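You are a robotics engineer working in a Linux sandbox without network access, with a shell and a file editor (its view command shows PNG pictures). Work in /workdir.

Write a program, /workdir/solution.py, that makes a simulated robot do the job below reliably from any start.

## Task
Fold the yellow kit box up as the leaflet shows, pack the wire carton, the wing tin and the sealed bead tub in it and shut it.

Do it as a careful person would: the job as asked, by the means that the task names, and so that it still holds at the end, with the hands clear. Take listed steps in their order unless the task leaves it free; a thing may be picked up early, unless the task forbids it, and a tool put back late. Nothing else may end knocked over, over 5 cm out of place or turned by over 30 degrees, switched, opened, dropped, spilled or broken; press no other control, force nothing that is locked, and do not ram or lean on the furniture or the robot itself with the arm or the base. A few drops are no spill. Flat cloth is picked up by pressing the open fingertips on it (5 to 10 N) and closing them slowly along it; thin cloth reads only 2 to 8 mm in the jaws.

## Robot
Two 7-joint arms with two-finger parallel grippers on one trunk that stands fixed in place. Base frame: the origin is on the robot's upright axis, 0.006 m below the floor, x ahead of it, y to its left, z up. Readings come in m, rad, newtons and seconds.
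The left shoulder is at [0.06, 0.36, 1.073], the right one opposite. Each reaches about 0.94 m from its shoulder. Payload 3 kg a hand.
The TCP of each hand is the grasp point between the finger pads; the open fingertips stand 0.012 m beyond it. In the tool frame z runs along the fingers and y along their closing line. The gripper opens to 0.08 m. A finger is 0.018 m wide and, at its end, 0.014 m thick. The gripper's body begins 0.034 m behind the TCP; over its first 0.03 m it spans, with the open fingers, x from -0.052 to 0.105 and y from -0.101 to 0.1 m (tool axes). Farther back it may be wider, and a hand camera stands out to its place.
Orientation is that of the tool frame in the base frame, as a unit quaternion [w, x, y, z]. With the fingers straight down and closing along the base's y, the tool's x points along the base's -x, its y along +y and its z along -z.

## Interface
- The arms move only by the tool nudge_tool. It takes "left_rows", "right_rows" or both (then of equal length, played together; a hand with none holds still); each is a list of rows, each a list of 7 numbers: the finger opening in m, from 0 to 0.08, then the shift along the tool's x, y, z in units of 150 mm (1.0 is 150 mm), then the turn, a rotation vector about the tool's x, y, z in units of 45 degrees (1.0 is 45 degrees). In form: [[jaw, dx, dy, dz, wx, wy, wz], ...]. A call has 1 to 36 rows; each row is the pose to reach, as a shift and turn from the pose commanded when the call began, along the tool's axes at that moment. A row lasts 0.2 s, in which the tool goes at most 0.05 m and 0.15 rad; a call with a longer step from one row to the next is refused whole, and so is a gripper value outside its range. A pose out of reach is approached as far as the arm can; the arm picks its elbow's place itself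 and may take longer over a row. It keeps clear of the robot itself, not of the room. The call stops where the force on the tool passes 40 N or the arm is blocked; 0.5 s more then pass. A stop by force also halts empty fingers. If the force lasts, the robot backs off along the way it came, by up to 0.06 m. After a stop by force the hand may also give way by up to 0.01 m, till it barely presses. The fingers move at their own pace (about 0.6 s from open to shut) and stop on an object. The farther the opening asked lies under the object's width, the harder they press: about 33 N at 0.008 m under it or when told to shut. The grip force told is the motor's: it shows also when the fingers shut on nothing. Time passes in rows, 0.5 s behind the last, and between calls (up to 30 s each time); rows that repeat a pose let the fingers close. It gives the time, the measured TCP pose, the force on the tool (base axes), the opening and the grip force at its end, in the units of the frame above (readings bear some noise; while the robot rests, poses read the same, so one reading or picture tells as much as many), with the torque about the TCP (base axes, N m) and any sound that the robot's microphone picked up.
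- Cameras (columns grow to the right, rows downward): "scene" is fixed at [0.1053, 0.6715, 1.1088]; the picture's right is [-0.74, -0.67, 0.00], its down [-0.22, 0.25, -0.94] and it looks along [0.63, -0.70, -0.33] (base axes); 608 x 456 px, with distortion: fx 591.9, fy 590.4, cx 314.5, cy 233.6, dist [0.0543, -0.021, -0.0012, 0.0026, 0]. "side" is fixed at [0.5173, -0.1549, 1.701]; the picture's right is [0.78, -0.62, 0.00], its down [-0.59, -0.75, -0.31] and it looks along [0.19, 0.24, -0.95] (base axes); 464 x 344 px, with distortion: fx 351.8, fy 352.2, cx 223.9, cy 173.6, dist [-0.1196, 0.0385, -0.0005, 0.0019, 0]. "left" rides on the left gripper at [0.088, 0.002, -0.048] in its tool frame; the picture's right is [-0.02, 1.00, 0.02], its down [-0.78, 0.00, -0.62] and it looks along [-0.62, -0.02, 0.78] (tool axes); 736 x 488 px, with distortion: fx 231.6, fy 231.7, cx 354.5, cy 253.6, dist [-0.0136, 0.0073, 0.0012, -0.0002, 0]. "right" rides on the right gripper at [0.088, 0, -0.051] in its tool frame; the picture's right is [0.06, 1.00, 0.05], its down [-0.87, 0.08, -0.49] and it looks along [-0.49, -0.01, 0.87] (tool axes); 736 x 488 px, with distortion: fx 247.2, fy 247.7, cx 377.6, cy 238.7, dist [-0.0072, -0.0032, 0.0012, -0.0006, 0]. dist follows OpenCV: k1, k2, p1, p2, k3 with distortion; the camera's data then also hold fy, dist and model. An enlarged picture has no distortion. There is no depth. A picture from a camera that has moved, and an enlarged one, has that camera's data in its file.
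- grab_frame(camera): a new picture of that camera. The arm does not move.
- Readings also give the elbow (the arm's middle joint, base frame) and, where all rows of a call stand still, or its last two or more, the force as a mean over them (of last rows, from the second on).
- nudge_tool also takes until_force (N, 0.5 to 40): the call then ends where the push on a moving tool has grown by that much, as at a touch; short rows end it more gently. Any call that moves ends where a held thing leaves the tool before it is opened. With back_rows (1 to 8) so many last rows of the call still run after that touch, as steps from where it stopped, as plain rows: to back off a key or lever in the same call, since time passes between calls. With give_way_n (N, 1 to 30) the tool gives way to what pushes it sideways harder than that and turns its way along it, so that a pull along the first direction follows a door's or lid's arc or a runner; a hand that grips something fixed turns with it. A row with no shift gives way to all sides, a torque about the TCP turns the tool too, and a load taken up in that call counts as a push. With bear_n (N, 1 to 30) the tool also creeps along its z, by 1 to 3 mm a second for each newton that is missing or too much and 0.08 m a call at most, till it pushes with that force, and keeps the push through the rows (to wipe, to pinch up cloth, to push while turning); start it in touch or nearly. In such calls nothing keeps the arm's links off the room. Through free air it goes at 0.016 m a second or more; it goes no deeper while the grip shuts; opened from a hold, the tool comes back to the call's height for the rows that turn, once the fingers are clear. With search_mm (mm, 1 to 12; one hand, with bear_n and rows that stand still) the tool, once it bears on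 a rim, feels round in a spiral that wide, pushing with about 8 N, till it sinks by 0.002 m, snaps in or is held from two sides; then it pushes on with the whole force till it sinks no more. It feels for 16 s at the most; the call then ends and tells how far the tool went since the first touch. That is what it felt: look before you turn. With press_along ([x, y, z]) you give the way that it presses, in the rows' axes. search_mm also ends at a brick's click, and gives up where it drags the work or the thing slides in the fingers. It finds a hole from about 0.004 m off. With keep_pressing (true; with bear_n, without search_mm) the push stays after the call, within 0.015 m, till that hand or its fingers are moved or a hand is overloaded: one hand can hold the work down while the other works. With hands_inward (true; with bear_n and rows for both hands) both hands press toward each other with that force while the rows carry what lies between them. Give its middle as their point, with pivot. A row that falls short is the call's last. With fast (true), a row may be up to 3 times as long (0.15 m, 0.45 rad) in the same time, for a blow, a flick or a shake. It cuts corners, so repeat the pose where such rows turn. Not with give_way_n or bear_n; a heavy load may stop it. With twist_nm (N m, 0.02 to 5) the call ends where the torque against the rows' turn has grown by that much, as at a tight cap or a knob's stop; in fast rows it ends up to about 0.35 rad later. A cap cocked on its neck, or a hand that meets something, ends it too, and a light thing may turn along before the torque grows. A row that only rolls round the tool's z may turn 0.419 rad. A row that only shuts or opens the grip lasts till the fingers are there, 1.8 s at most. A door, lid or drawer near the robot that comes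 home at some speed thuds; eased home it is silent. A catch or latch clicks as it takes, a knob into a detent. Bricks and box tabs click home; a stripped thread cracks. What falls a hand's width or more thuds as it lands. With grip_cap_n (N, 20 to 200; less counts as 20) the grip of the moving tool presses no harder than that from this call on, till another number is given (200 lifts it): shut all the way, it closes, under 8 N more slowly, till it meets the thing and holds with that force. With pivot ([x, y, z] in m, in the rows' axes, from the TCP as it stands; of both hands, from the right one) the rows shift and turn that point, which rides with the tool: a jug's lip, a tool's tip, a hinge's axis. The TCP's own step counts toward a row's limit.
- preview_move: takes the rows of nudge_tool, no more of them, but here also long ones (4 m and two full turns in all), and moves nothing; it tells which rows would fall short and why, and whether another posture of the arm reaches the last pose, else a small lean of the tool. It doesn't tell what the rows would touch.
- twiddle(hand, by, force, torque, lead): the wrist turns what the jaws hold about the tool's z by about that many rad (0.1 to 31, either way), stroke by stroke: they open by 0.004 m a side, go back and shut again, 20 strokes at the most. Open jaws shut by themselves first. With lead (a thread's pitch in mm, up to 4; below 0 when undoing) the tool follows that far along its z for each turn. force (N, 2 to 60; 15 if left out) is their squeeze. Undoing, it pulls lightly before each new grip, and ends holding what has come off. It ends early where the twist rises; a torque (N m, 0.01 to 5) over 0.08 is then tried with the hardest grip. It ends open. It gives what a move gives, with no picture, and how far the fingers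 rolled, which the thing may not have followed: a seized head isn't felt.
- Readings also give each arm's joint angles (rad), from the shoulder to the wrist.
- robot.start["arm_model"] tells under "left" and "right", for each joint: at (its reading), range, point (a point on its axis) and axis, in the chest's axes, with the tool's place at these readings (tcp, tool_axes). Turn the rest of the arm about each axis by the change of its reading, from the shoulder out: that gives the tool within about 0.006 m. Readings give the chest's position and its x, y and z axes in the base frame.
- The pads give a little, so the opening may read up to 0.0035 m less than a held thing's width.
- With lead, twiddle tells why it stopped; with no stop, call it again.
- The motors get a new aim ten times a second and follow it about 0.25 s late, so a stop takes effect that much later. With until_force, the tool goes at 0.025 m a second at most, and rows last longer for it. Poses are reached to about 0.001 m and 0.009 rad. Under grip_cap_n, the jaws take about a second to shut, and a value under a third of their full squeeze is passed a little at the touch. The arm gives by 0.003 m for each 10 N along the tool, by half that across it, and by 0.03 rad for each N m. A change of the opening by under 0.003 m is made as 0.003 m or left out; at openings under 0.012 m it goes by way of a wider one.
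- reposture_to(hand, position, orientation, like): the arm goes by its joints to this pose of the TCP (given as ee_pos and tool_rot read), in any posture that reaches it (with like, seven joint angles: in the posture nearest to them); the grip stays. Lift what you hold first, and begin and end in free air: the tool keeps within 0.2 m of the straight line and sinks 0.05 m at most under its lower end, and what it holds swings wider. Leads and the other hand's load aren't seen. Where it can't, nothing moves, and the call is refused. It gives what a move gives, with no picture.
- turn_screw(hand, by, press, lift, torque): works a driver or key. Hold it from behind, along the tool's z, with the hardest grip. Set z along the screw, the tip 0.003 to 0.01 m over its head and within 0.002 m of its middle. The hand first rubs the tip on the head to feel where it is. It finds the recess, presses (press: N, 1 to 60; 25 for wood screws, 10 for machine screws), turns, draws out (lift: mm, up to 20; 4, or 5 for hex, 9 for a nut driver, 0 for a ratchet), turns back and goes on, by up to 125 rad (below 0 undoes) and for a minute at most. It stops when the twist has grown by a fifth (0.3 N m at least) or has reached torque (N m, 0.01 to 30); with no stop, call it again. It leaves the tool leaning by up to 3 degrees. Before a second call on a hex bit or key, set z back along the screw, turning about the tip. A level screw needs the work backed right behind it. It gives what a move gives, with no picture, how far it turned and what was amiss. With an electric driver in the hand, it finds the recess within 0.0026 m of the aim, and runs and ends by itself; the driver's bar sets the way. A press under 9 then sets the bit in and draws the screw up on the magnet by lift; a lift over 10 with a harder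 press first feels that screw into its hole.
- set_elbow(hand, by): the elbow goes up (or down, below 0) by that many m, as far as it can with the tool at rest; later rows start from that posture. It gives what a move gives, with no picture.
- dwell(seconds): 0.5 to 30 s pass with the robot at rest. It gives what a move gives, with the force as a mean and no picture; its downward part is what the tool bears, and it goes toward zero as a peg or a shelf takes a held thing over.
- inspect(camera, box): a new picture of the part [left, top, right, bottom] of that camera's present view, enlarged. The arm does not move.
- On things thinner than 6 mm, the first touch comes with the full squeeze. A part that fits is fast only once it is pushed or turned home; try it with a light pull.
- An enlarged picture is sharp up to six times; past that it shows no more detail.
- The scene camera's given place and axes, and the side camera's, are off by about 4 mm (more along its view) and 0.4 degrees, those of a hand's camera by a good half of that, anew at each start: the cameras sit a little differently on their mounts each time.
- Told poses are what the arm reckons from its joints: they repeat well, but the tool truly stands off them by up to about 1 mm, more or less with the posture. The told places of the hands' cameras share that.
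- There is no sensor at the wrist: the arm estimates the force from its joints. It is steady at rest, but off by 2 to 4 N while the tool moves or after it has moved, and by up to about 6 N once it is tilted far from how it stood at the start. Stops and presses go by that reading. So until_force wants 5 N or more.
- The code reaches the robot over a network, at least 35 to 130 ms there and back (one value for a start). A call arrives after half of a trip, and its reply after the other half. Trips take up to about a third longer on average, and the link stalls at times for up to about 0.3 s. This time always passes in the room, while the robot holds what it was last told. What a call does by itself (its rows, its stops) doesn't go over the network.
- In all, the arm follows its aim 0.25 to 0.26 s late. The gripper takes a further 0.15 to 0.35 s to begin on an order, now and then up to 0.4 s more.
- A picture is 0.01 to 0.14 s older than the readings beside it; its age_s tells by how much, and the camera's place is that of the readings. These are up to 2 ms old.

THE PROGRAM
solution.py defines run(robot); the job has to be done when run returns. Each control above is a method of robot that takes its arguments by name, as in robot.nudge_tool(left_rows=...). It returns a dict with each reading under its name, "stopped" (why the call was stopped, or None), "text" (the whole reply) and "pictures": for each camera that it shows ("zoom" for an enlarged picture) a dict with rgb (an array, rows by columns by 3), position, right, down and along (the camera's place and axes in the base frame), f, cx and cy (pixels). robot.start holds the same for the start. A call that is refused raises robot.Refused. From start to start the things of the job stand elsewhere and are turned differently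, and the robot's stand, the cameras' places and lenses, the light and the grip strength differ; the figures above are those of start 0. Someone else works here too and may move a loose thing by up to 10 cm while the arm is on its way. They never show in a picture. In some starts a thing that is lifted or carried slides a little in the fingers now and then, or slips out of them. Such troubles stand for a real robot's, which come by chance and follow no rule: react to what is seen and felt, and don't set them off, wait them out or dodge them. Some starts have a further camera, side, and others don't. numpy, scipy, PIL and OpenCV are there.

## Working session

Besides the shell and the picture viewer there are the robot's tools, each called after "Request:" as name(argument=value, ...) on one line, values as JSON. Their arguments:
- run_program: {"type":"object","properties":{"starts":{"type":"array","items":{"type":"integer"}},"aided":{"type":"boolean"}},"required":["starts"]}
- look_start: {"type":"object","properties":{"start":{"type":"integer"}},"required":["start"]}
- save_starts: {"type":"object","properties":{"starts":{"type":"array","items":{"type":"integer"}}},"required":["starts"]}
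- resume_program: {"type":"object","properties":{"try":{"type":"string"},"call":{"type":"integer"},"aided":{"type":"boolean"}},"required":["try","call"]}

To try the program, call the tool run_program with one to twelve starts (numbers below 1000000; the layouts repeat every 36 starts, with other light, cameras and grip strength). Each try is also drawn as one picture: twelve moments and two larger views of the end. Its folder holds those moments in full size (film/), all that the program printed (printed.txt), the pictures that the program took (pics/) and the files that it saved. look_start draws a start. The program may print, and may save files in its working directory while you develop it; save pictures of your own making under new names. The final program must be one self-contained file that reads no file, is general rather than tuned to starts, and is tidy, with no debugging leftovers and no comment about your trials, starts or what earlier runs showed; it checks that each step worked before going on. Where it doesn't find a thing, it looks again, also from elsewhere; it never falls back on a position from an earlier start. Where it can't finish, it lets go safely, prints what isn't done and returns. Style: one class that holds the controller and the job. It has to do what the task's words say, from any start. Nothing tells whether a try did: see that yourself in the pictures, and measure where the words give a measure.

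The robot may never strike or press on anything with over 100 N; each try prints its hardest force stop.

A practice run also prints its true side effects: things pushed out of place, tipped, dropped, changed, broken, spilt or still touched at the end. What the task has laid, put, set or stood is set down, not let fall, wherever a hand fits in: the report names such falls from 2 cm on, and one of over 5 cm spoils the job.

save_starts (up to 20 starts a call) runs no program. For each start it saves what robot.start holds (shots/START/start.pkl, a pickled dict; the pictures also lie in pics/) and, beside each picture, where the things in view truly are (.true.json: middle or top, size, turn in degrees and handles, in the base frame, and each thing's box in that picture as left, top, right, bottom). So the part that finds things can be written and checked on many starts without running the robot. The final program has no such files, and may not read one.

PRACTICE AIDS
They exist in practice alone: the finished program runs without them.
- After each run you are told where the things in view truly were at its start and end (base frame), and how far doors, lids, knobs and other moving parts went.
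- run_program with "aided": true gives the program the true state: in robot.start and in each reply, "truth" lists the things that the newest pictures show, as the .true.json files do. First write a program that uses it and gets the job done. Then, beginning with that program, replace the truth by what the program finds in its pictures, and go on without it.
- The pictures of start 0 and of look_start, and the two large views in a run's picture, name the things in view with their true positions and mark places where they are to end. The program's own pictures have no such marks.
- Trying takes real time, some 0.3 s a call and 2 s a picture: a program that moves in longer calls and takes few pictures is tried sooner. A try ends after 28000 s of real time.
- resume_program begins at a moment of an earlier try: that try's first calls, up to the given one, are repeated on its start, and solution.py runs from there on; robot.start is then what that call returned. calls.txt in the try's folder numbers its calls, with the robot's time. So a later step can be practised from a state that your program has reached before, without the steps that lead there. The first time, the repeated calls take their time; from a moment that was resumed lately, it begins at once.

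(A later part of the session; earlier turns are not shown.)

```bash
cd /workdir && sed -n 380,720p dev/sol.py
```

```text
    def release(self, hand, jaw=30, back=45):
        self.jaws(hand, jaw)
        self.go(hand, self.shifted(hand, back=back))

    def let_go(self):
        """Opens and draws back both hands, the higher one first, and parks them."""
        hands = sorted(HANDS, key=lambda hand: -self.pose[hand].p[2])
        for hand in hands:
            with suppress(Setback):
                self.release(hand, min(80, self.opening(hand) + 36), 55)
        for hand in hands:
            with suppress(Setback):
                self.park(hand)

    # Seeing

    def picture(self, hand):
        picture, R = self.call('grab_frame', camera=hand)['pictures'][hand], self.pose[hand].R
        eye = 1000 * vec(*picture['position']) + R @ self.mount[hand]
        return {**picture, 'eye': eye, 'axes': R, 'tint': self.tint[hand].tolist()}

    def picture_over(self, hand, point, camera):
        """A picture with the fingers pointing down from a point, or from as near to it as the arm reaches."""
        pose = Pose(point, aim(camera), self.pose[hand].jaw)
        short = rz(bearing(point - self.arm(hand)[1][0])) @ (max(0, self.overreach(hand, pose)), 0, 0)
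        self.park(OTHER[hand])
        self.move(hand, pose._replace(p=point - short))
        self.jaws(hand, 80)
        return self.picture(hand)

    def search(self, views, box, turns):
        """The best rough place and turn of the box in these views, and its score."""
        shrink = lambda image: cv2.resize(np.float32(image), None, fx=.25, fy=.25, interpolation=cv2.INTER_AREA)
        evidence = [np.pad(shrink(card_evidence(view)), 70) for view in views]
        found = []
        for turn in turns:
            trial = {**box, 'yaw': box['yaw'] + turn}
            shapes = [shrink(silhouette(view, trial)) for view in views]
            match = sum(cv2.matchTemplate(seen, 2 * shape - cv2.dilate(shape, np.ones((7, 7))), cv2.TM_CCORR)
                        for seen, shape in zip(evidence, shapes))
            _, score, _, (column, row) = cv2.minMaxLoc(match)
            found.append((score, {**trial, 'x': box['x'] + 4 * (column - 70), 'y': box['y'] + 4 * (row - 70)}))
        return max(found, key=lambda entry: entry[0])

    def fit(self, views, box, free=()):
        """Refines the box's place, turn and the free values until it covers the yellow best. Gives its score too."""
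        evidence = [blur(card_evidence(view)) for view in views]
        expected = {panel: box[panel] for panel in free if panel in PANELS}

        def score(trial):
            cover = sum(seen[silhouette(view, trial).view(bool)].sum() for view, seen in zip(views, evidence))
            return cover - 4 * sum(abs(trial[panel] - angle) for panel, angle in expected.items())

        for panel in expected:
            box = max(({**box, panel: angle} for angle in (box[panel], *range(0, 91, 15))), key=score)
        steps = {'x': 1, 'y': 1, 'yaw': .4, **{name: 3 if name in PANELS else 2 for name in free}}
        best = score(box)
        for scale in (4, 2, 1, .5):
            before = None
            while box is not before:
                before = box
                for (name, step), sign in product(steps.items(), (1, -1)):
                    trial = {**box, name: box[name] + sign * step * scale}
                    value = score(trial)
                    if value > best and max(trial['front'], trial['back']) < 91:
                        best, box = value, trial
        return best, box

    def look(self, *free):
        """Finds the box, and the angles of the named panels, from two opposite views; the lid also from the side."""
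        for higher in (0, 30, 60):
            middle = self.at(0, 40)
            point = middle + (higher + (280 if self.box['back'] > 20 else 210)) * UP
            camera = np.clip(wrap(self.box['yaw'], 25, 180), -15, 65)
            views = [plan_view(self.picture_over(LEFT, point, camera + turn), middle, 400) for turn in (0, 180)]
            guesses = (self.search(views, box, range(-60 - 2 * higher, 61 + 2 * higher, 4))[1]
                       for box in (self.box, self.last_seen))
            _, self.box = max((self.fit(views, guess, free) for guess in guesses), key=lambda entry: entry[0])
            cover = np.concatenate([card_evidence(view)[(silhouette(view, self.box) & view.seen) > 0] for view in views])
            if cover.size and cover.mean() > .5 and norm(self.at(0, 40) - middle) < 90:
                break
        else:
            raise Setback('the box is not to be seen')
        if self.box['lid'] > 60:
            views.append(plan_view(self.picture_over(LEFT, self.at(130, -20, 115), self.box['yaw']), middle + WALL * UP, 400))
            _, self.box = self.fit(views, self.box, free)
        self.last_seen = dict(self.box)
        return views

    def calibrate(self, hand, views):
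        """Learns from views of the known blank how a hand's camera sits on its mount and what colour it gives the bench."""
        shifts, colours = [], []
        for view, free in product(views, ('', 'z')):
            _, box = self.fit([view], self.box, free)
            shifts.append((self.at(0, 0) - [box[axis] for axis in 'xyz']) @ view.axes)
            around = view.seen & (abs(cv2.distanceTransform(1 - silhouette(view, box), cv2.DIST_L2, 3) - 25) < 15)
            around &= view.red < np.percentile(view.red[around], 60)
            colours.append(np.c_[view.red[around], view.yellow[around]])
        self.mount[hand] += np.mean(shifts, 0)
        self.tint[hand] += np.median(np.concatenate(colours), 0)

    def find_edge(self, views):
        """Fits the bench's front edge in views from behind it, where its face is hidden."""
        points = []
        for view in views:
            bare = cv2.morphologyEx(np.uint8(bare_bench(view)), cv2.MORPH_OPEN, np.ones((5, 5)))
            rows, columns = np.nonzero((bare[:, 9:] > bare[:, 8:-1]) & view.seen[:, :-9])
            points += list(np.c_[columns + 9, rows] + view.corner[:2])
        points = vec(*(point for point in points if point[0] < self.box['x'] - 40)).reshape(-1, 2)
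        lines = product(np.arange(-20, 20, .5), np.arange(self.box['x'] - 350, self.box['x'], 2))
        near = max((abs(points @ (cos(a), sin(a)) - distance) < 3 for a, distance in lines), key=np.sum)
        if near.sum() < 80:
            raise Setback("the bench's edge is not to be seen")
        slope, x = np.polyfit(points[near, 1], points[near, 0], 1)
        self.edge_yaw = bearing((1, -slope))
        self.edge = x * cos(self.edge_yaw)

    def spot_things(self, picture, middle, half):
        """The middle, turn and size of each of the three things that the picture shows whole, on the bench or the card."""
        level = lambda z: plan_view(picture, vec(*middle[:2], self.box['z'] + z), half)
        foot, found = level(0), {}
        ground = bare_bench(foot) | silhouette(foot, self.box)
        for thing, (size, low, high) in PATCHES.items():
            bottom, top, least = level(low), level(high), 7.5
            margin = cv2.distanceTransform(np.pad(np.uint8(top.seen[1:-1, 1:-1]), 1), cv2.DIST_L2, 3)
            for strength in (1, .6, 1.8):
                mask = thing_mask(bottom, thing, strength) & thing_mask(top, thing, strength)
                mask = cv2.morphologyEx(mask, cv2.MORPH_OPEN, np.ones((5, 5)))
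                for contour in cv2.findContours(mask, cv2.RETR_EXTERNAL, cv2.CHAIN_APPROX_NONE)[0]:
                    centre, sides, turn = cv2.minAreaRect(contour)
                    usual = sorted(size, reverse=sides[0] > sides[1])
                    misfit = abs(vec(*sides) - usual).max() + 3 * (strength != 1)
                    around = cv2.circle(0 * mask, np.int32(centre).tolist(), 42, 1, 10).view(bool)
                    if (misfit < least and margin[contour[:, 0, 1], contour[:, 0, 0]].min() > 8
                            and ground[around].mean() > .5 and cv2.contourArea(cv2.convexHull(contour)) > .72 * np.prod(sides)):
                        sides = np.maximum(sides, usual) + 10 * (thing == TUB)  # glare may eat into a patch
                        least, found[thing] = misfit, (foot.corner + (*centre, 0), turn, sides)
        return found

    def find_things(self, wanted, middle):
        """Looks for things near where they were, from several sides for the glare, then farther along the bench."""
        missing = set(wanted)
        for du, dv, side in VANTAGES:
            point, afar = middle + rz(self.edge_yaw) @ (du, dv, 250), dv > 0
            hand = RIGHT if point[1] < 120 else LEFT
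            picture = self.picture_over(hand, point, 180 + SIGN[hand] * side)
            for thing, sighting in self.spot_things(picture, point if afar else middle, 260).items():
                if thing in missing and (afar or norm(sighting[0] - self.things.get(thing, sighting)[0]) < 150):
                    self.things[thing] = sighting
                    missing.remove(thing)
            if not missing:
                return
        raise Setback(f'not found: {", ".join(sorted(missing))}')

    def find_clutter(self):
        """Finds how near the other things on the bench come to the box from the right."""
        v = self.on_bench(self.at(0, 0))[1]
        middle = self.bench(130, v - 230)
        view = plan_view(self.picture_over(RIGHT, middle + 230 * UP, 270), middle, 200)
        rows, columns = np.nonzero(occupied(view))
        points = self.on_bench(view.corner + np.c_[columns, rows, 0 * rows])
        self.clutter = max(points[(abs(points[:, 0] - 135) < 120) & (points[:, 1] < v - 125), 1], default=-np.inf)

    def survey(self):
        pictures = [{**picture, 'eye': 1000 * vec(*picture['position']), 'tint': BENCH_TINT}
                    for picture in self.robot.start['pictures'].values()]
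        lowest = min(pose.p[2] for pose in self.pose.values())
        guesses = []
        for z in lowest - np.arange(150, 400, 20):
            views = [plan_view(picture, vec(650, 50, z), 520) for picture in pictures]
            guesses.append(self.search(views, {**self.box, 'x': 650, 'y': 50, 'z': z}, range(0, 360, 8)))
        self.box = max(guesses, key=lambda entry: entry[0])[1]
        self.last_seen = dict(self.box)
        self.look('z')
        touch = lambda z: self.eased(LEFT, Pose(self.at(0, 0, z + 12), aim(130), 0))
        self.move(LEFT, touch(35))
        if not self.go(LEFT, touch(-20), step=3, until_force=6):
            raise Setback('the bench was not felt')
        p, R = self.measured(LEFT)
        self.box['z'] = self.last_seen['z'] = (p + R @ TIP)[2] - CARD
        self.calibrate(LEFT, self.look())
        middle = self.at(0, BALANCE_Y)
        from_behind = self.picture_over(LEFT, middle + (0, 0, 210), 20)
        self.calibrate(RIGHT, [plan_view(self.picture_over(RIGHT, middle + (-20, -130, 220), 280), middle, 400)])
        self.find_edge([plan_view(picture, middle, 450) for picture in (from_behind, self.picture(RIGHT))])
        self.find_things(THINGS, self.bench(160, self.on_bench(middle)[1] - 280))

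    # Moving the box

    def lane(self, room=0):
        """The place along the bench for the box: near the robot's middle but clear of the things and the clutter."""
        clear = [self.on_bench(place)[1] + norm(size) / 2 + 124 for thing, (place, _, size) in self.things.items()
                 if thing not in self.packed and not self.in_box(place)]
        return max(*clear, self.clutter + room, self.on_bench(vec(550, 20, 0))[1])

    def strokes(self):
        """The drags that stay on the bench and push no thing: start, stroke, and the balance point and turn after."""
        balance, yaw = self.at(0, BALANCE_Y), wrap(self.box['yaw'], 0, 180)
        feet = np.concatenate([self.foot(thing) for thing in THINGS])
        outline = cv2.convexHull(np.float32([corner[:2] for slab in slabs(self.box) for corner in slab[0]]))
        crowding = lambda shift: max(-5, *(cv2.pointPolygonTest(outline, p[:2], True) for p in feet - shift))
        for y, length, heading in product((-45, 38, 183), range(10, 81, 5), range(0, 360, 10)):
            start, stroke = self.at(0, y) + rz(yaw) @ (30, 0, 0), rz(heading) @ (length, 0, 0)
            spin = np.cross(start - balance, stroke) / (GYRATION ** 2 + norm(start - balance) ** 2)
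            after, shift = balance + stroke + np.cross(spin, balance - start), stroke + np.cross(spin, feet - start)
            if (all(self.on_bench(vec(start, start + stroke, after))[:, 0] > (15, 25, 28))
                    and max(crowding(part * shift) for part in (.15, .3, .6, 1)) < crowding(0) + 1):
                yield start, stroke, after, yaw + np.degrees(spin[2])

    def off_edge(self, balance, yaw):
        """How far the blank would be from overhanging the edge, in reach and with room to turn clear of the things."""
        places = [self.on_bench(place) for place, _, _ in self.things.values()]
        goal = self.bench(39, max(v + np.sqrt(max(0, 280 ** 2 - (u - 39) ** 2)) for u, v in places))
        yaw, least = wrap(yaw, 0, 180), min(bearing(goal - vec(170, 360, 0)) + 31, 28)
        return np.hypot(norm(goal - balance), 5.5 * (np.clip(yaw, least, 37) - yaw))

    def drag_to_edge(self):
        """Drags the flat blank under the fingertips until its near side overhangs the bench."""
        for _ in range(12):
            if self.off_edge(self.at(0, BALANCE_Y), self.box['yaw']) < 11:
                self.find_things(THINGS, np.mean([place for place, _, _ in self.things.values()], 0))
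                if self.off_edge(self.at(0, BALANCE_Y), self.box['yaw']) < 16:
                    return
            start, stroke, *_ = min(self.strokes(), key=lambda option: self.off_edge(*option[2:]))
            press = lambda part, z: self.eased(LEFT, Pose(start + part * stroke + (12 + z) * UP, aim(130), 0))
            self.park(RIGHT)
            self.move(LEFT, press(0, 14))
            self.go(LEFT, *map(press, [0] * 5 + [1.1] * 3, (8, 5, 2.5, .5, .5, .5, .5, 20)), step=15)
            self.look()
        raise Setback('the blank does not follow the fingers')

    def hold(self, hand, side, y, camera):
        """Grips a raised side wall. Gives the function that tells the hand's pose for an angle of that wall."""
        g, angle, wide = SIGN[side], max(80, self.box[side]), 24 if self.packed else 40
        pose = lambda a, r=30, jaw=0: self.panel_pose(side, a, (r, g * y, 0), g * camera, jaw=jaw)
        self.grip(hand, pose(angle, 70, wide), pose(angle, jaw=wide))
        return pose

    def bring(self, u, yaw, room=0):
        """Slides the box by a raised side wall to its lane, with the floor's middle at u, turned by yaw to the edge."""
        goal, yaw = self.bench(u, self.lane(room)), yaw + self.edge_yaw
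        for _ in range(4):
            start, turn = self.box['yaw'], wrap(yaw - self.box['yaw'])
            if norm(goal - self.at(0, 0)) < 12 and abs(turn) < 6:
                return
            side = max(HANDS, key=lambda wall: (self.box[wall] > 45, SIGN[wall] * sin(start + turn / 2 - 15)))
            camera = 90 if abs(wrap(start + turn / 2 - 25)) + abs(turn) / 2 < 135 else -90
            self.go(LEFT, self.hold(LEFT, side, -15 if self.clicks else 35, camera)(88))
            p, R, _ = self.pose[LEFT]
            p, R = (p - self.at(0, 0)) @ rz(start), rz(-start) @ R
            first, last = self.at(0, BALANCE_Y), goal + rz(yaw) @ (0, BALANCE_Y, 0)
            pivot = first if self.box[OTHER[side]] < 45 else last
            stops = [(first + k * (pivot - first), start + k * turn, 2) for k in np.linspace(0, 1, int(abs(turn) / 5) + 2)]
            path = []
            for balance, heading, lift in stops + [(last, yaw, 2), (last, yaw, 0)]:
                x, y, _ = balance - rz(heading) @ (0, BALANCE_Y, 0)
                self.box.update(x=x, y=y, yaw=heading)
                path.append(self.box_pose(p + lift * UP, R, tool=TCP))
            self.go(LEFT, *path, step=15)
            self.box['yaw'] = bearing((self.pose[LEFT].R @ R.T)[:, 0])
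            self.release(LEFT)
            self.look(*(panel for panel in (side, 'lid') if 0 < self.box[panel] != 90))
        raise Setback('the box does not come into place')

    # Folding

    def crease(self, hand, pose, start, top, end, seconds):
        """Folds a gripped panel, holds it while the crease sets and eases it back to where it will rest."""
        self.go(hand, *map(pose, sweep(start, top)))
        self.check_grip(hand)
        self.wait(seconds)
        self.go(hand, *map(pose, sweep(top, end)))

    def raise_side(self, side):
        g, angle = SIGN[side], self.box[side]
        if self.box[OTHER[side]] < 45:
            if angle < 25:
                self.drag_to_edge()
            hand, angle, t, camera, slant, elbow = LEFT, max(angle, 15), 42 * g, -90, 0, .4
        else:
            self.bring(-15, -90)
            hand, angle, t, camera, slant, elbow = side, max(angle, 10), -50 * g, -90 * g, 8, -.4
        pose = lambda a, out=0, n=0, jaw=0: self.panel_pose(
            side, a, (35 + out, t - g * out * sin(slant), n), camera, slant, jaw)
        self.park(OTHER[hand])
        self.grip(hand, pose(angle, 34, -6, 38), pose(angle, jaw=38), elbow=elbow)
        self.crease(hand, pose, angle, 120, 75, 15)
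        self.release(hand)
        self.box[side] = 70

    def fold_ears(self, side):
        g, holder = SIGN[side], OTHER[side]
        self.bring(np.clip(490 - self.bench(0, self.lane()) @ (1, -.15, 0), -15, 25), -90)
        self.park(side)
        held = self.hold(holder, holder, 0, -90)
        if side == RIGHT and self.box[side] < 76:
            self.go(holder, held(88))
            self.steepen(side)
        self.go(holder, held(70))
        for f, heights, last in ((1, [16] * 5, (19, -22)), (-1, [12, 14, 19, 22, 24], (28 + 2 * g, 2 * g - 18))):
            push = lambda inward, out, z=16: self.eased(side, self.box_pose(
                (g * (77.5 - inward), f * (68.5 + out), z), ry(10 * g) @ rx(-7 - 11 * f) @ aim(90 - 90 * g)))
            self.move(side, push(-32, 50, heights[0]), elbow=(.45 - .15 * g) * (f < 0))
            self.go(side, *map(push, (12, 26, 34, 38), (48, 32, 15, 0), heights[1:]), step=12)
            self.go(side, push(32, -13, heights[-1]), push(*last, heights[-1]), step=8)
            self.wait(10)
            self.go(side, *map(push, (38, 38, 38, -22), (0, 32, 32, 32), (heights[-1] + 3 - 3 * f, 42, 62, 65)))
            self.check_grip(holder)
        self.park(side)
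        self.release(holder)
        self.box.update({f'{side} back ear': 94, f'{side} front ear': 88})

    def steepen(self, side):
        """Pushes a side wall far over, so that it rests nearly upright."""
        g = SIGN[side]
        push = lambda a, r=37: self.box_pose(
            vec(g, 1, 1) * (vec(76.5, 55, 1.5) + ry(-a) @ (r, 0, -1.5)), ry(14 * g) @ aim(90 - 90 * g), tool=(-9, 0, 12))
        self.move(side, push(50, 46))
        self.go(side, *map(push, (70, 85, 100, 112, 124, 131, 137), (39, 36, 34, 34, 35, 36, 37)), step=9)
        self.wait(15)
        self.go(side, *map(push, (120, 100, 80, 60)))
        self.box[side] = 80

    def raise_front(self):
        self.bring(-15, -90)
        self.go(LEFT, self.hold(LEFT, LEFT, 45, 90)(87))
        pose = lambda a, r=76, t=60, jaw=0: self.panel_pose('front', a, (r, t, 0), -90, -80, jaw)
        angle = max(0, self.box['front'])
        self.grip(RIGHT, pose(angle, 88, 105, 30), pose(angle, jaw=30))
        self.crease(RIGHT, pose, angle, 99, 58, 8)
        self.release(RIGHT)
        self.park(RIGHT)
        self.release(LEFT)
        self.box['front'] = 51

    def roll_front(self):
        """Rolls the inner wall over the front ears and pinches it upright, low down, where its tabs do not jam."""
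        self.bring(50, -40)
        self.go(LEFT, self.hold(LEFT, LEFT, 45, 90)(87))
        finger = lambda y, z, lean=25, jaw=36, forward=0: self.box_pose(
```

```bash
cd /workdir && sed -n 720,1080p dev/sol.py
```

```text
        finger = lambda y, z, lean=25, jaw=36, forward=0: self.box_pose(
            (42 + lean / 3, y - 14 - jaw / 2, z), rx(forward) @ ry(lean) @ aim(180), jaw)
        if self.box['top']:
            self.move(RIGHT, finger(-24, 52, 25, 76, 30))
            self.go(RIGHT, finger(-7, 50, 25, 76, 30), step=6)
            self.jaws(RIGHT, 36)
        else:
            arc = [finger(-69 + 33 * sin(a), 56 + 33 * cos(a)) for a in range(0, 91, 10)]
            self.move(RIGHT, finger(-140, 76))
            self.go(RIGHT, finger(-110, 82), finger(-85, 87), *arc, finger(-27, 54), step=10)
        self.box.update(top=56, inner=41)
        self.go(RIGHT, *(finger(-27, z) for z in (42, 42, 50, 50) * 3 + (42,)), step=5)  # rocking lets the ears slip under
        self.release(LEFT)
        self.park(LEFT)
        self.go(RIGHT, finger(-27, 35, 0), finger(-26, 20, 0), step=5)
        self.go(RIGHT, finger(-33, 18, 0, 28), finger(-33, 7, 0, 28), step=4)
        self.go(RIGHT, finger(-42, 7, 0, 18), step=5)
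        self.go(RIGHT, *[finger(-55, 7, 0, 0)] * 12, step=5)
        self.check_grip(RIGHT, 7, 13)
        self.release(RIGHT, 40, 60)
        self.box.update(front=89, top=82, inner=98, left=90, right=90)

    def lock_front(self):
        """Pinches the double wall so that its tabs drop into their slots, then presses on its top until they click."""
        self.bring(50, -40)
        press = lambda z, jaw=0: self.box_pose((0, -68.5, z), aim(180), jaw)
        self.park(LEFT)
        self.move(RIGHT, press(62, 30))
        self.go(RIGHT, press(10, 30), step=12)
        self.jaws(RIGHT, 0)
        self.release(RIGHT, 30, 60)
        self.jaws(RIGHT, 0)
        self.go(RIGHT, press(41), press(41), step=2)
        self.go(RIGHT, press(70))
        self.box['front'] = 89

    def raise_back(self):
        """Lifts the back wall by the lid's flap, then folds the flap. The flap keeps its spring: it holds the lid shut."""
        self.bring(48, 27)
        self.park(LEFT)
        wall = lambda z: self.box_pose((-77, -36, z), aim(90, 27, -90), 30)
        self.grip(RIGHT, wall(65), wall(26))
        pose = lambda back, a=0, r=28, n=0, jaw=0: self.panel_pose('flap', a, (r, -3, n), 90, 0, jaw, back=back, lid=0)
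        back = self.box['back']
        self.grip(LEFT, pose(back, 4, 65, -4, 30), pose(back, 4, 28, -2, 30))
        self.crease(LEFT, pose, back + 2, 90, 25, 12)
        self.go(LEFT, *(pose(25, a) for a in sweep(0, 96)), *(pose(25 + 27 * k, 96 - 46 * k) for k in sweep(0, 1, .15)))
        self.check_grip(LEFT)
        self.release(LEFT, 50)
        self.release(RIGHT)
        self.box.update(back=43, flap=48)

    def fold_wings(self):
        """Folds each wing nearly flat on the lid, so that it rests just past square and finds its way into the box."""
        self.find_clutter()
        self.bring_for_lid(150)

        def pose(hand, a, r=28, jaw=0, n=0):
            return self.panel_pose(f'{OTHER[hand]} wing', a, (r, -78 * SIGN[hand], n), -90 * SIGN[hand], 0, jaw,
                                   back=54, lid=0)

        def both(r, jaw, n=0, step=12):
            self.go_together({hand: [pose(hand, 0, r, jaw, n)] for hand in HANDS}, step)

        for hand in HANDS:
            self.move(hand, pose(hand, 0, 75, 76, -12), .5 * (hand == RIGHT))
        both(28, 76, -12)
        both(28, 0)
        for hand in HANDS:
            self.check_grip(hand)
        for hand in HANDS:
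            self.crease(hand, lambda a: pose(hand, a), 0, 102, 58, 4)
            self.jaws(hand, 40)
            self.go(hand, *(pose(hand, a, 65, 40) for a in sweep(58, 0, 15)), pose(hand, 0, 40, 40, -1))
            self.go(hand, pose(hand, 0, 2, 40, -1), step=6)
            self.go(hand, pose(hand, 0, 2, 30, 4))
            self.go(hand, pose(hand, 0, 0, 30, 8), pose(hand, 0, -4, 30, 11), pose(hand, 0, -16, 30, 11), step=6)
            for r, jaw, n in ((-16, 22, 8), (-20, 15, 5), (-29, 15, 6)):
                self.go(hand, pose(hand, 0, r, jaw, n), step=4)
        self.wait(22)
        both(-17, 15, 6, 4)
        both(-17, 28, 11)
        both(-17, 70, 12)
        both(50, 70, 12)
        self.box.update({'left wing': 97, 'right wing': 97})

    def bring_for_lid(self, room=0):
        self.bring(max(70, 615 - self.bench(0, self.lane(room))[0]), 66 - self.edge_yaw, room)

    # Packing

    def slot(self, width, length):
        """Where the next thing comes down in the box, its width between the fingers, and the camera's bearing there."""
        far = 45 - width / 2
        return ((far, 57 - length / 2, 270), (far, length / 2 - 54, 270), (length / 2 - 62, -2, 180))[len(self.packed)]

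    def height_map(self, view, thing):
        """The function that tells, for points near a thing, how high whatever else stands there may be."""
        shapes = {}
        for other, (middle, angle, sides) in self.things.items():
            corners = vec(*product((-.5, .5), (-.5, .5), (0, 1))) * (*sides + 12, THING_HEIGHT)
            shapes[other] = cv2.convexHull(np.int32(project(view, middle + corners @ rz(angle).T)))
        rows, columns = np.indices(view.seen.shape)
        clutter = occupied(view) & (self.on_bench(view.corner + np.dstack([columns, rows, 0 * rows]))[..., 0] > 10)
        clutter[cv2.dilate(silhouette(view, self.box), np.ones((17, 17))) > 0] = 0
        for shape in shapes.values():
            cv2.fillConvexPoly(clutter, shape, 0)
        clutter = cv2.morphologyEx(clutter, cv2.MORPH_CLOSE, np.ones((21, 21)))
        heights = np.maximum(THING_HEIGHT * clutter, CLUTTER_HEIGHT * cv2.erode(clutter, np.ones((11, 11))))
        for other in set(shapes) - {thing}:
            cv2.fillConvexPoly(heights, shapes[other], THING_HEIGHT)
        for slab in slabs(self.box):
            corners = np.int32(slab.reshape(-1, 3) - view.corner)
            panel = cv2.fillConvexPoly(0 * heights, cv2.convexHull(corners[:, :2].copy()), int(corners[:, 2].max()))
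            heights = np.maximum(heights, cv2.dilate(panel, np.ones((5, 5))))
        return lambda points: heights[tuple(np.int32(points - view.corner).T[1::-1])]

    def clash(self, hand, pose, height):
        """The cost of how far a pose is out of reach and how deep the hand would lie in what stands near."""
        fingers = [(side, end * (pose.jaw / 2 + thick), z) for side in (-9, 9) for end in (-1, 1)
                   for thick, z in ((0, 7), (7, 7), (14, 7), (20, -8), (26, -23))]
        hull = pose.p + np.r_[HAND_HULL, fingers] @ pose.R.T
        depth, far = self.box['z'] + 1 + height(hull) - hull[:, 2], max(0, self.overreach(hand, pose))
        return 10 * np.maximum(depth, 0).sum() + (5 + far) * far + 1000 * self.in_bench(pose)

    def best_grip(self, thing, place, height):
        """The least leant grip that is in reach, here and in the box, keeps the hand clear and was not tried yet."""
        _, turn, size = self.things[thing]
        plans = []
        for hand, k, lean, toward in product(HANDS, range(12), range(0, 30, 4), range(0, 360, 30)):
            camera = turn + 30 * k
            if (k % 3 and thing != TUB or abs(lean * sin(toward)) > 8.5 or toward and not lean
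                    or abs(wrap(camera - 180 - 60 * SIGN[hand])) > 140):
                continue
            length, width = np.roll(size, k // 3)
            R = aim(camera, lean, camera + toward)
            pose = Pose(place + (10 + lean / 8) * UP - R @ (0, 0, 7), R, min(80, width + 16))
            x, y, heading = self.slot(width, length)
            cost = self.clash(hand, pose, height) + 10 * max(0, self.overreach(hand, self.box_pose((x, y, 8), aim(heading))))
            cost += lean + 2 * abs(lean * sin(toward)) + abs(wrap(camera - heading - self.box['yaw'])) / 60
            cost += 3 * (hand == LEFT) + 30 * sum(norm(old.p - pose.p) < 15 and norm(old.R - R) < .6 for old in self.tried)
            plans.append(Plan(cost, hand, pose, (x, y, heading), None))
        return min(plans, key=lambda plan: plan.cost)

    def slides(self, thing, height):
        """The ways to slide a thing under the shut fingers, over free bench, to where it is best gripped."""
        place, foot = self.things[thing][0], self.foot(thing)
        strokes = (rz(heading) @ (50, 0, 0) for heading in range(0, 360, 20))
        free = [(self.best_grip(thing, place + .8 * stroke, height).cost, stroke) for stroke in strokes
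                if not height(np.linspace(foot, foot + stroke, 6)[1:]).any() and self.on_bench(place + stroke)[0] > 50]
        ways = product(HANDS, range(-135, 136, 15), range(0, 51, 5), range(130, 221, 10))
        for (cost, stroke), (hand, camera, lean, toward) in product(sorted(free, key=lambda entry: entry[0])[:1], ways):
            R = aim(180 + 60 * SIGN[hand] + camera, lean, toward)
            lowest = (*np.clip(-20 * R[2, :2], -1, 1) * (8, 12), 12)
            pose = Pose(place - stroke / 10 + 13 * UP - R @ lowest, R, 0)
            clash = max(self.clash(hand, pose._replace(p=pose.p + part * stroke), height) for part in (0, .5, 1))
            yield Plan(SLIDE_COST + min(cost, 100) + clash + lean / 2 + abs(camera) / 60 + 10 * (hand == LEFT), hand, pose, None, stroke)

    def hover(self, thing, later=()):
        """Brings a hand just over a thing and sees that it is still there.

        A thing that is hemmed in is slid out first. If a later thing bars even that, that one is taken instead.
        """
        before = np.inf
        for _ in range(7):
            self.find_things([thing], self.things[thing][0])
            place = self.things[thing][0]
            height = self.height_map(plan_view(self.picture_over(RIGHT, place + 200 * UP, 270), place, 220), thing)
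            grip = self.best_grip(thing, place, height)
            slides = self.slides(thing, height) if grip.cost > SLIDE_COST else ()
            _, hand, pose, slot, stroke = min([grip, *slides], key=lambda plan: plan.cost)
            clash = self.clash(hand, pose, height)
            for other in later:
                if clash > 150 and norm(self.things[other][0] - place) < 120:
                    return self.hover(other)
            if clash > 600:
                raise Setback(f'no hand can get at the {thing}')
            self.tried.append(pose)
            self.park(OTHER[hand])
            self.move(hand, pose._replace(p=pose.p + 58 * UP))
            if norm(self.spot_things(self.picture(hand), place, 100).get(thing, [before])[0] - place) < 9:
                if slot:
                    return thing, hand, pose, slot
                self.go(hand, self.shifted(hand, -44))
                if self.go(hand, pose, pose, step=1.5, until_force=5):
                    self.go(hand, self.pose[hand]._replace(p=self.pose[hand].p + stroke - UP), step=6)
                self.go(hand, self.shifted(hand, 40))
            before = place
        raise Setback(f'the {thing} does not stay in place')

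    def carry(self, hand, thing, *path):
        """Moves a held thing and feels that it is still there. If it is gone, it is to be looked for under the hand."""
        for pose in path:
            while self.go(hand, pose, step=20):
                self.things[thing] = (vec(*self.pose[hand].p[:2], self.box['z']), *self.things[thing][1:])
                self.go(hand, *[self.pose[hand]] * 6)
                self.check_grip(hand, 28, 62)

    def pack(self, thing):
        self.bring_for_lid()
        later = [other for other in THINGS if other not in (thing, *self.packed)]
        thing, hand, pose, (x, y, heading) = self.hover(thing, later)
        if self.go(hand, pose, until_force=10) and self.pose[hand].p[2] > pose.p[2] + 5:
            raise Setback(f'the fingers met something at the {thing}')
        self.jaws(hand, 0, squeeze=20)
        self.check_grip(hand, 28, 62)
        width, droop = self.opening(hand), 28 * norm(pose.R[:2, 2])
        over = lambda z: self.box_pose((x, y, z), aim(heading))
        lifted, above = self.shifted(hand, 58 + droop), over(64 + droop)
        first, last = (wrap(bearing(p.R[:, 0]), 180 + 60 * SIGN[hand]) for p in (pose, above))
        path = [Pose(lifted.p, aim(a), 0) for a in sweep(first, last, 60)]
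        path += [Pose(p, above.R, 0) for p in np.linspace(lifted.p, above.p, 4)[1:-1]]
        try:
            self.carry(hand, thing, lifted, *(self.eased(hand, p) for p in path), above, over(28 + droop))
            self.go(hand, over(7), step=3, until_force=9)
            if self.pose[hand].p[2] > over(17 + droop).p[2]:
                raise Setback(f'the {thing} does not reach the floor of the box')
        except Setback:
            if self.opening(hand) > 28:
                self.go(hand, self.shifted(hand, lifted.p[2] - self.pose[hand].p[2]), lifted, pose, step=15)
            raise
        self.things[thing] = (self.at(x, y), *self.things[thing][1:])
        self.check_grip(hand, 28, 62)
        inward = 11 * (bool(self.packed) - pose.R[2, 0])  # the flap and the wings need room along the walls
        hop = self.measured(hand)[0] - vec((0, 0, 5), (inward, 0, 5), (inward, 0, 5), (inward, 0, 0)) @ above.R.T
        self.go(hand, *(above._replace(p=p) for p in hop), step=3)
        self.jaws(hand, width + 7)
        self.go(hand, self.shifted(hand, 60), step=12)
        self.look()
        if self.in_box(self.things[thing][0]):
            self.packed.append(thing)

    # Shutting

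    def lid_point(self, panel, r, n, **bends):
        """Box y and z of a point of the lid or the flap, with the back wall upright unless told otherwise."""
        p, R = frame(panel, {**self.box, 'x': 0, 'y': 0, 'z': 0, 'yaw': 0, 'back': 90, **bends})
        return (p + R @ (r, 0, n))[1:]

    def shut(self):
        if self.box['back'] + self.box['lid'] < 160:
            self.swing_lid()
            self.tuck_flap()
        self.press_lid()

    def swing_lid(self):
        """The left hand swings the lid over until its wings are in. The right one holds the box down as long as it can."""
        self.bring_for_lid(238)
        self.park(LEFT)
        thumb = lambda z: self.box_pose((-68, -35, z), ry(-70) @ aim(0), tool=(-9, 0, 12))
        self.move(RIGHT, thumb(58))
        self.go(RIGHT, thumb(35), step=2.5)

        def rod(back, lid, x=45, r=95):
            gap = 1.5 + 9 * abs(cos(back + lid)) + 18 * abs(sin(back + lid))
            return self.box_pose((x, *self.lid_point('lid', r, -gap, back=back, lid=lid)), ry(80) @ aim(180))

        self.move(LEFT, rod(35, 0, 110))
        self.go(LEFT, *(rod(a, 0) for a in sweep(35, 90, 5)), *(rod(90, a) for a in sweep(0, 50, 4)), step=15)
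        self.go(RIGHT, self.shifted(RIGHT, 12), self.shifted(RIGHT, 12, 50))
        self.go(LEFT, rod(90, 55, r=92), rod(90, 60, r=90), rod(90, 64, r=88), step=4)
        self.box.update(back=50, lid=37)

    def tuck_flap(self):
        """One finger bends the flap in while the other bears on the lid. The left hand backs the box meanwhile."""
        def straddle(lid, flap, dy=0, dz=0):
            lean = np.degrees(np.arcsin((21 * sin(flap) - 1.5 * cos(flap) + 1.5) / 38)) + lid - 90
            y, z = self.lid_point('flap', 21, -1.5, lid=lid, flap=flap)
            return self.box_pose((-25, y + dy, z + dz), rx(lean) @ ry(-22) @ aim(180), 38, (8, -19, 12))

        self.move(RIGHT, straddle(66, 50, 0, 25))
        self.go(RIGHT, straddle(66, 50), step=5)
        self.go(LEFT, self.shifted(LEFT, 12), self.shifted(LEFT, 12, 70))
        backing = lambda y, x=-15: self.box_pose((x, y, 36), rx(-18) @ ry(30) @ aim(90), tool=(-9, 0, 12))
        self.park(LEFT)
        self.move(LEFT, backing(125, 60))
        self.go(LEFT, backing(95))
        self.go(LEFT, backing(73), step=5)
        self.go(RIGHT, *(straddle(66, a) for a in range(50, 106, 5)), *(straddle(a, 105) for a in range(66, 78)),
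                straddle(77, 105), straddle(77, 105, -7, 1), step=4)
        self.go(LEFT, backing(95), backing(125, 60))
        self.park(LEFT)
        self.box.update(back=86, lid=81, flap=90)

    def press_lid(self):
        press = lambda z: self.box_pose((-25, -31, z), rx(-10) @ ry(-22) @ aim(180), 38, (8, 19, 12))
        if norm(self.pose[RIGHT].p - press(75).p) > 60:
            self.park(LEFT)
            self.move(RIGHT, press(95))
        self.go(RIGHT, press(72), step=4)
        self.go(RIGHT, press(WALL + 1), step=2)
        self.wait(15)
        self.lid_gap = (self.measured(RIGHT)[0] - self.pose[RIGHT].p)[2]
        self.go(RIGHT, press(80), step=8)
        self.box.update(back=87, lid=94, flap=86)

    # The job

    def steps(self):
        """Each step's name, action, the panels to measure after it, and the test that it is done."""
        box = lambda *panels: min(self.box[panel] for panel in panels)
        for side in sorted(HANDS, key=lambda wall: self.at(SIGN[wall], 0)[0]):
            yield f'raise the {side} side', lambda: self.raise_side(side), HANDS, lambda: box(side) > 55
        for side in HANDS:
            ears = f'{side} front ear', f'{side} back ear'
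            yield f'fold the {side} ears in', lambda: self.fold_ears(side), HANDS + ears, lambda: box(*ears) > 60
        yield 'raise the front wall', self.raise_front, HANDS + ('front',), lambda: box('front') > 35
        yield 'roll the inner wall over', self.roll_front, ('front',), lambda: box('front', 'top') > 76
        yield 'click the tabs home', self.lock_front, (), lambda: self.clicks > 1
        yield 'raise the back wall', self.raise_back, ('back', 'flap'), lambda: box('back', 'flap') > 25
        for thing in THINGS:
            yield f'pack the {thing}', lambda: self.pack(thing), ('back',), lambda: thing in self.packed
        wings = 'left wing', 'right wing'
        yield 'fold the wings in', self.fold_wings, ('back', 'flap') + wings, lambda: box(*wings) > 80
        yield 'shut the lid', self.shut, ('back', 'lid', 'flap'), lambda: self.lid_gap < 4 and box('back') + box('lid') > 176

    def work(self):
        name = 'find the box and the things'
        try:
            self.survey()
            for name, act, panels, done in self.steps():
                self.attempt(name, act, panels, done)
        except Setback as setback:
            self.let_go()
            print(f'Not done: {name}, and all after it ({setback}).')

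    def attempt(self, name, act, panels, done):
        reason = 'it did not hold'
        for _ in range(4):
            if done():
                return
            try:
                act()
            except Setback as setback:
                reason = setback
                self.let_go()
            self.look(*panels)
        if not done():
            raise Setback(reason)


def run(robot):
    BoxPacker(robot).work()
```

```bash
cd /workdir/dev && cp sol.py sol_086pre.py && cat ed.py && cat B && grep -n "Setback\|light" probe.py mock.py rec.py | head -30 && awk 'length>120{print FILENAME": "FNR": "length}' sol.py
```

```text
import re
P='/workdir/dev/sol.py'
def sub(*pairs):
    s=open(P).read()
    for a,b in zip(pairs[::2],pairs[1::2]):
        assert s.count(a)==1,(s.count(a),a); s=s.replace(a,b)
    open(P,'w').write(s)
def put(name,text):
    """replace a whole def"""
    s=open(P).read(); m=re.search(r'^( *)def %s\('%name,s,re.M); ind=len(m[1])
    e=re.compile(r'\n\n+(?= {0,%d}\S)|\Z'%ind).search(s,m.end())
    open(P,'w').write(s[:m.start()]+text.strip('\n')+s[e.start():] if text else s[:m.start()]+s[e.end():])
#!/usr/bin/env python3
"""B [truth] [stop=NAME] [state=RUN:N]"""
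import sys,glob,base64
o=dict(a.split('=') if '=' in a else (a,1) for a in sys.argv[1:])
src=open('/workdir/dev/sol.py').read()+open('/workdir/dev/probe.py').read()
st='None'
if 'state' in o:
    r,n=o['state'].split(':'); n=int(n); m=max(k for f in glob.glob(f'/workdir/runs/{r}/state_*.pkl') if (k:=int(f.split('_')[-1][:-4]))<=n)
    import pickle; d=pickle.load(open(f'/workdir/runs/{r}/state_{m}.pkl','rb'))
    if m<n: d={**d,**pickle.load(open(f'/workdir/runs/{r}/look_{n:03d}.pkl','rb'))['after'],'n':n}
    if 'box' in o: d['box'].update(eval('{%s}'%o['box']))
    st='pickle.loads(base64.b64decode(%r))'%base64.b64encode(pickle.dumps(d))
open('/workdir/solution.py','w').write(src+f"USE_TRUTH = {'truth' in o}\nSTOP = {o.get('stop')!r}\nSTATE = {st}\n"+(open('/workdir/dev/extra.py').read() if 'extra' in o else ''))
probe.py:31:        except Setback as e: log(s.n, *chain[:2], e); raise
probe.py:75:            except Setback as e: log(' SETBACK', s.n, [f'{f.name}:{f.lineno}' for f in traceback.extract_tb(e.__traceback__)[1:] if f.name != '<lambda>'][:2], str(e)[:100]); raise
rec.py:13:    g=view.light; return np.uint8(np.clip(np.dstack([np.exp(g-view.yellow),np.exp(g),np.exp(g+view.red)])-6,0,255)*view.seen[...,None]).copy()
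sol.py: 459: 121
sol.py: 465: 126
sol.py: 471: 124
sol.py: 499: 123
sol.py: 515: 128
sol.py: 633: 123
sol.py: 697: 121
sol.py: 731: 123
sol.py: 757: 123
sol.py: 858: 125
sol.py: 860: 123
sol.py: 876: 137
sol.py: 966: 123
sol.py: 1034: 125
```

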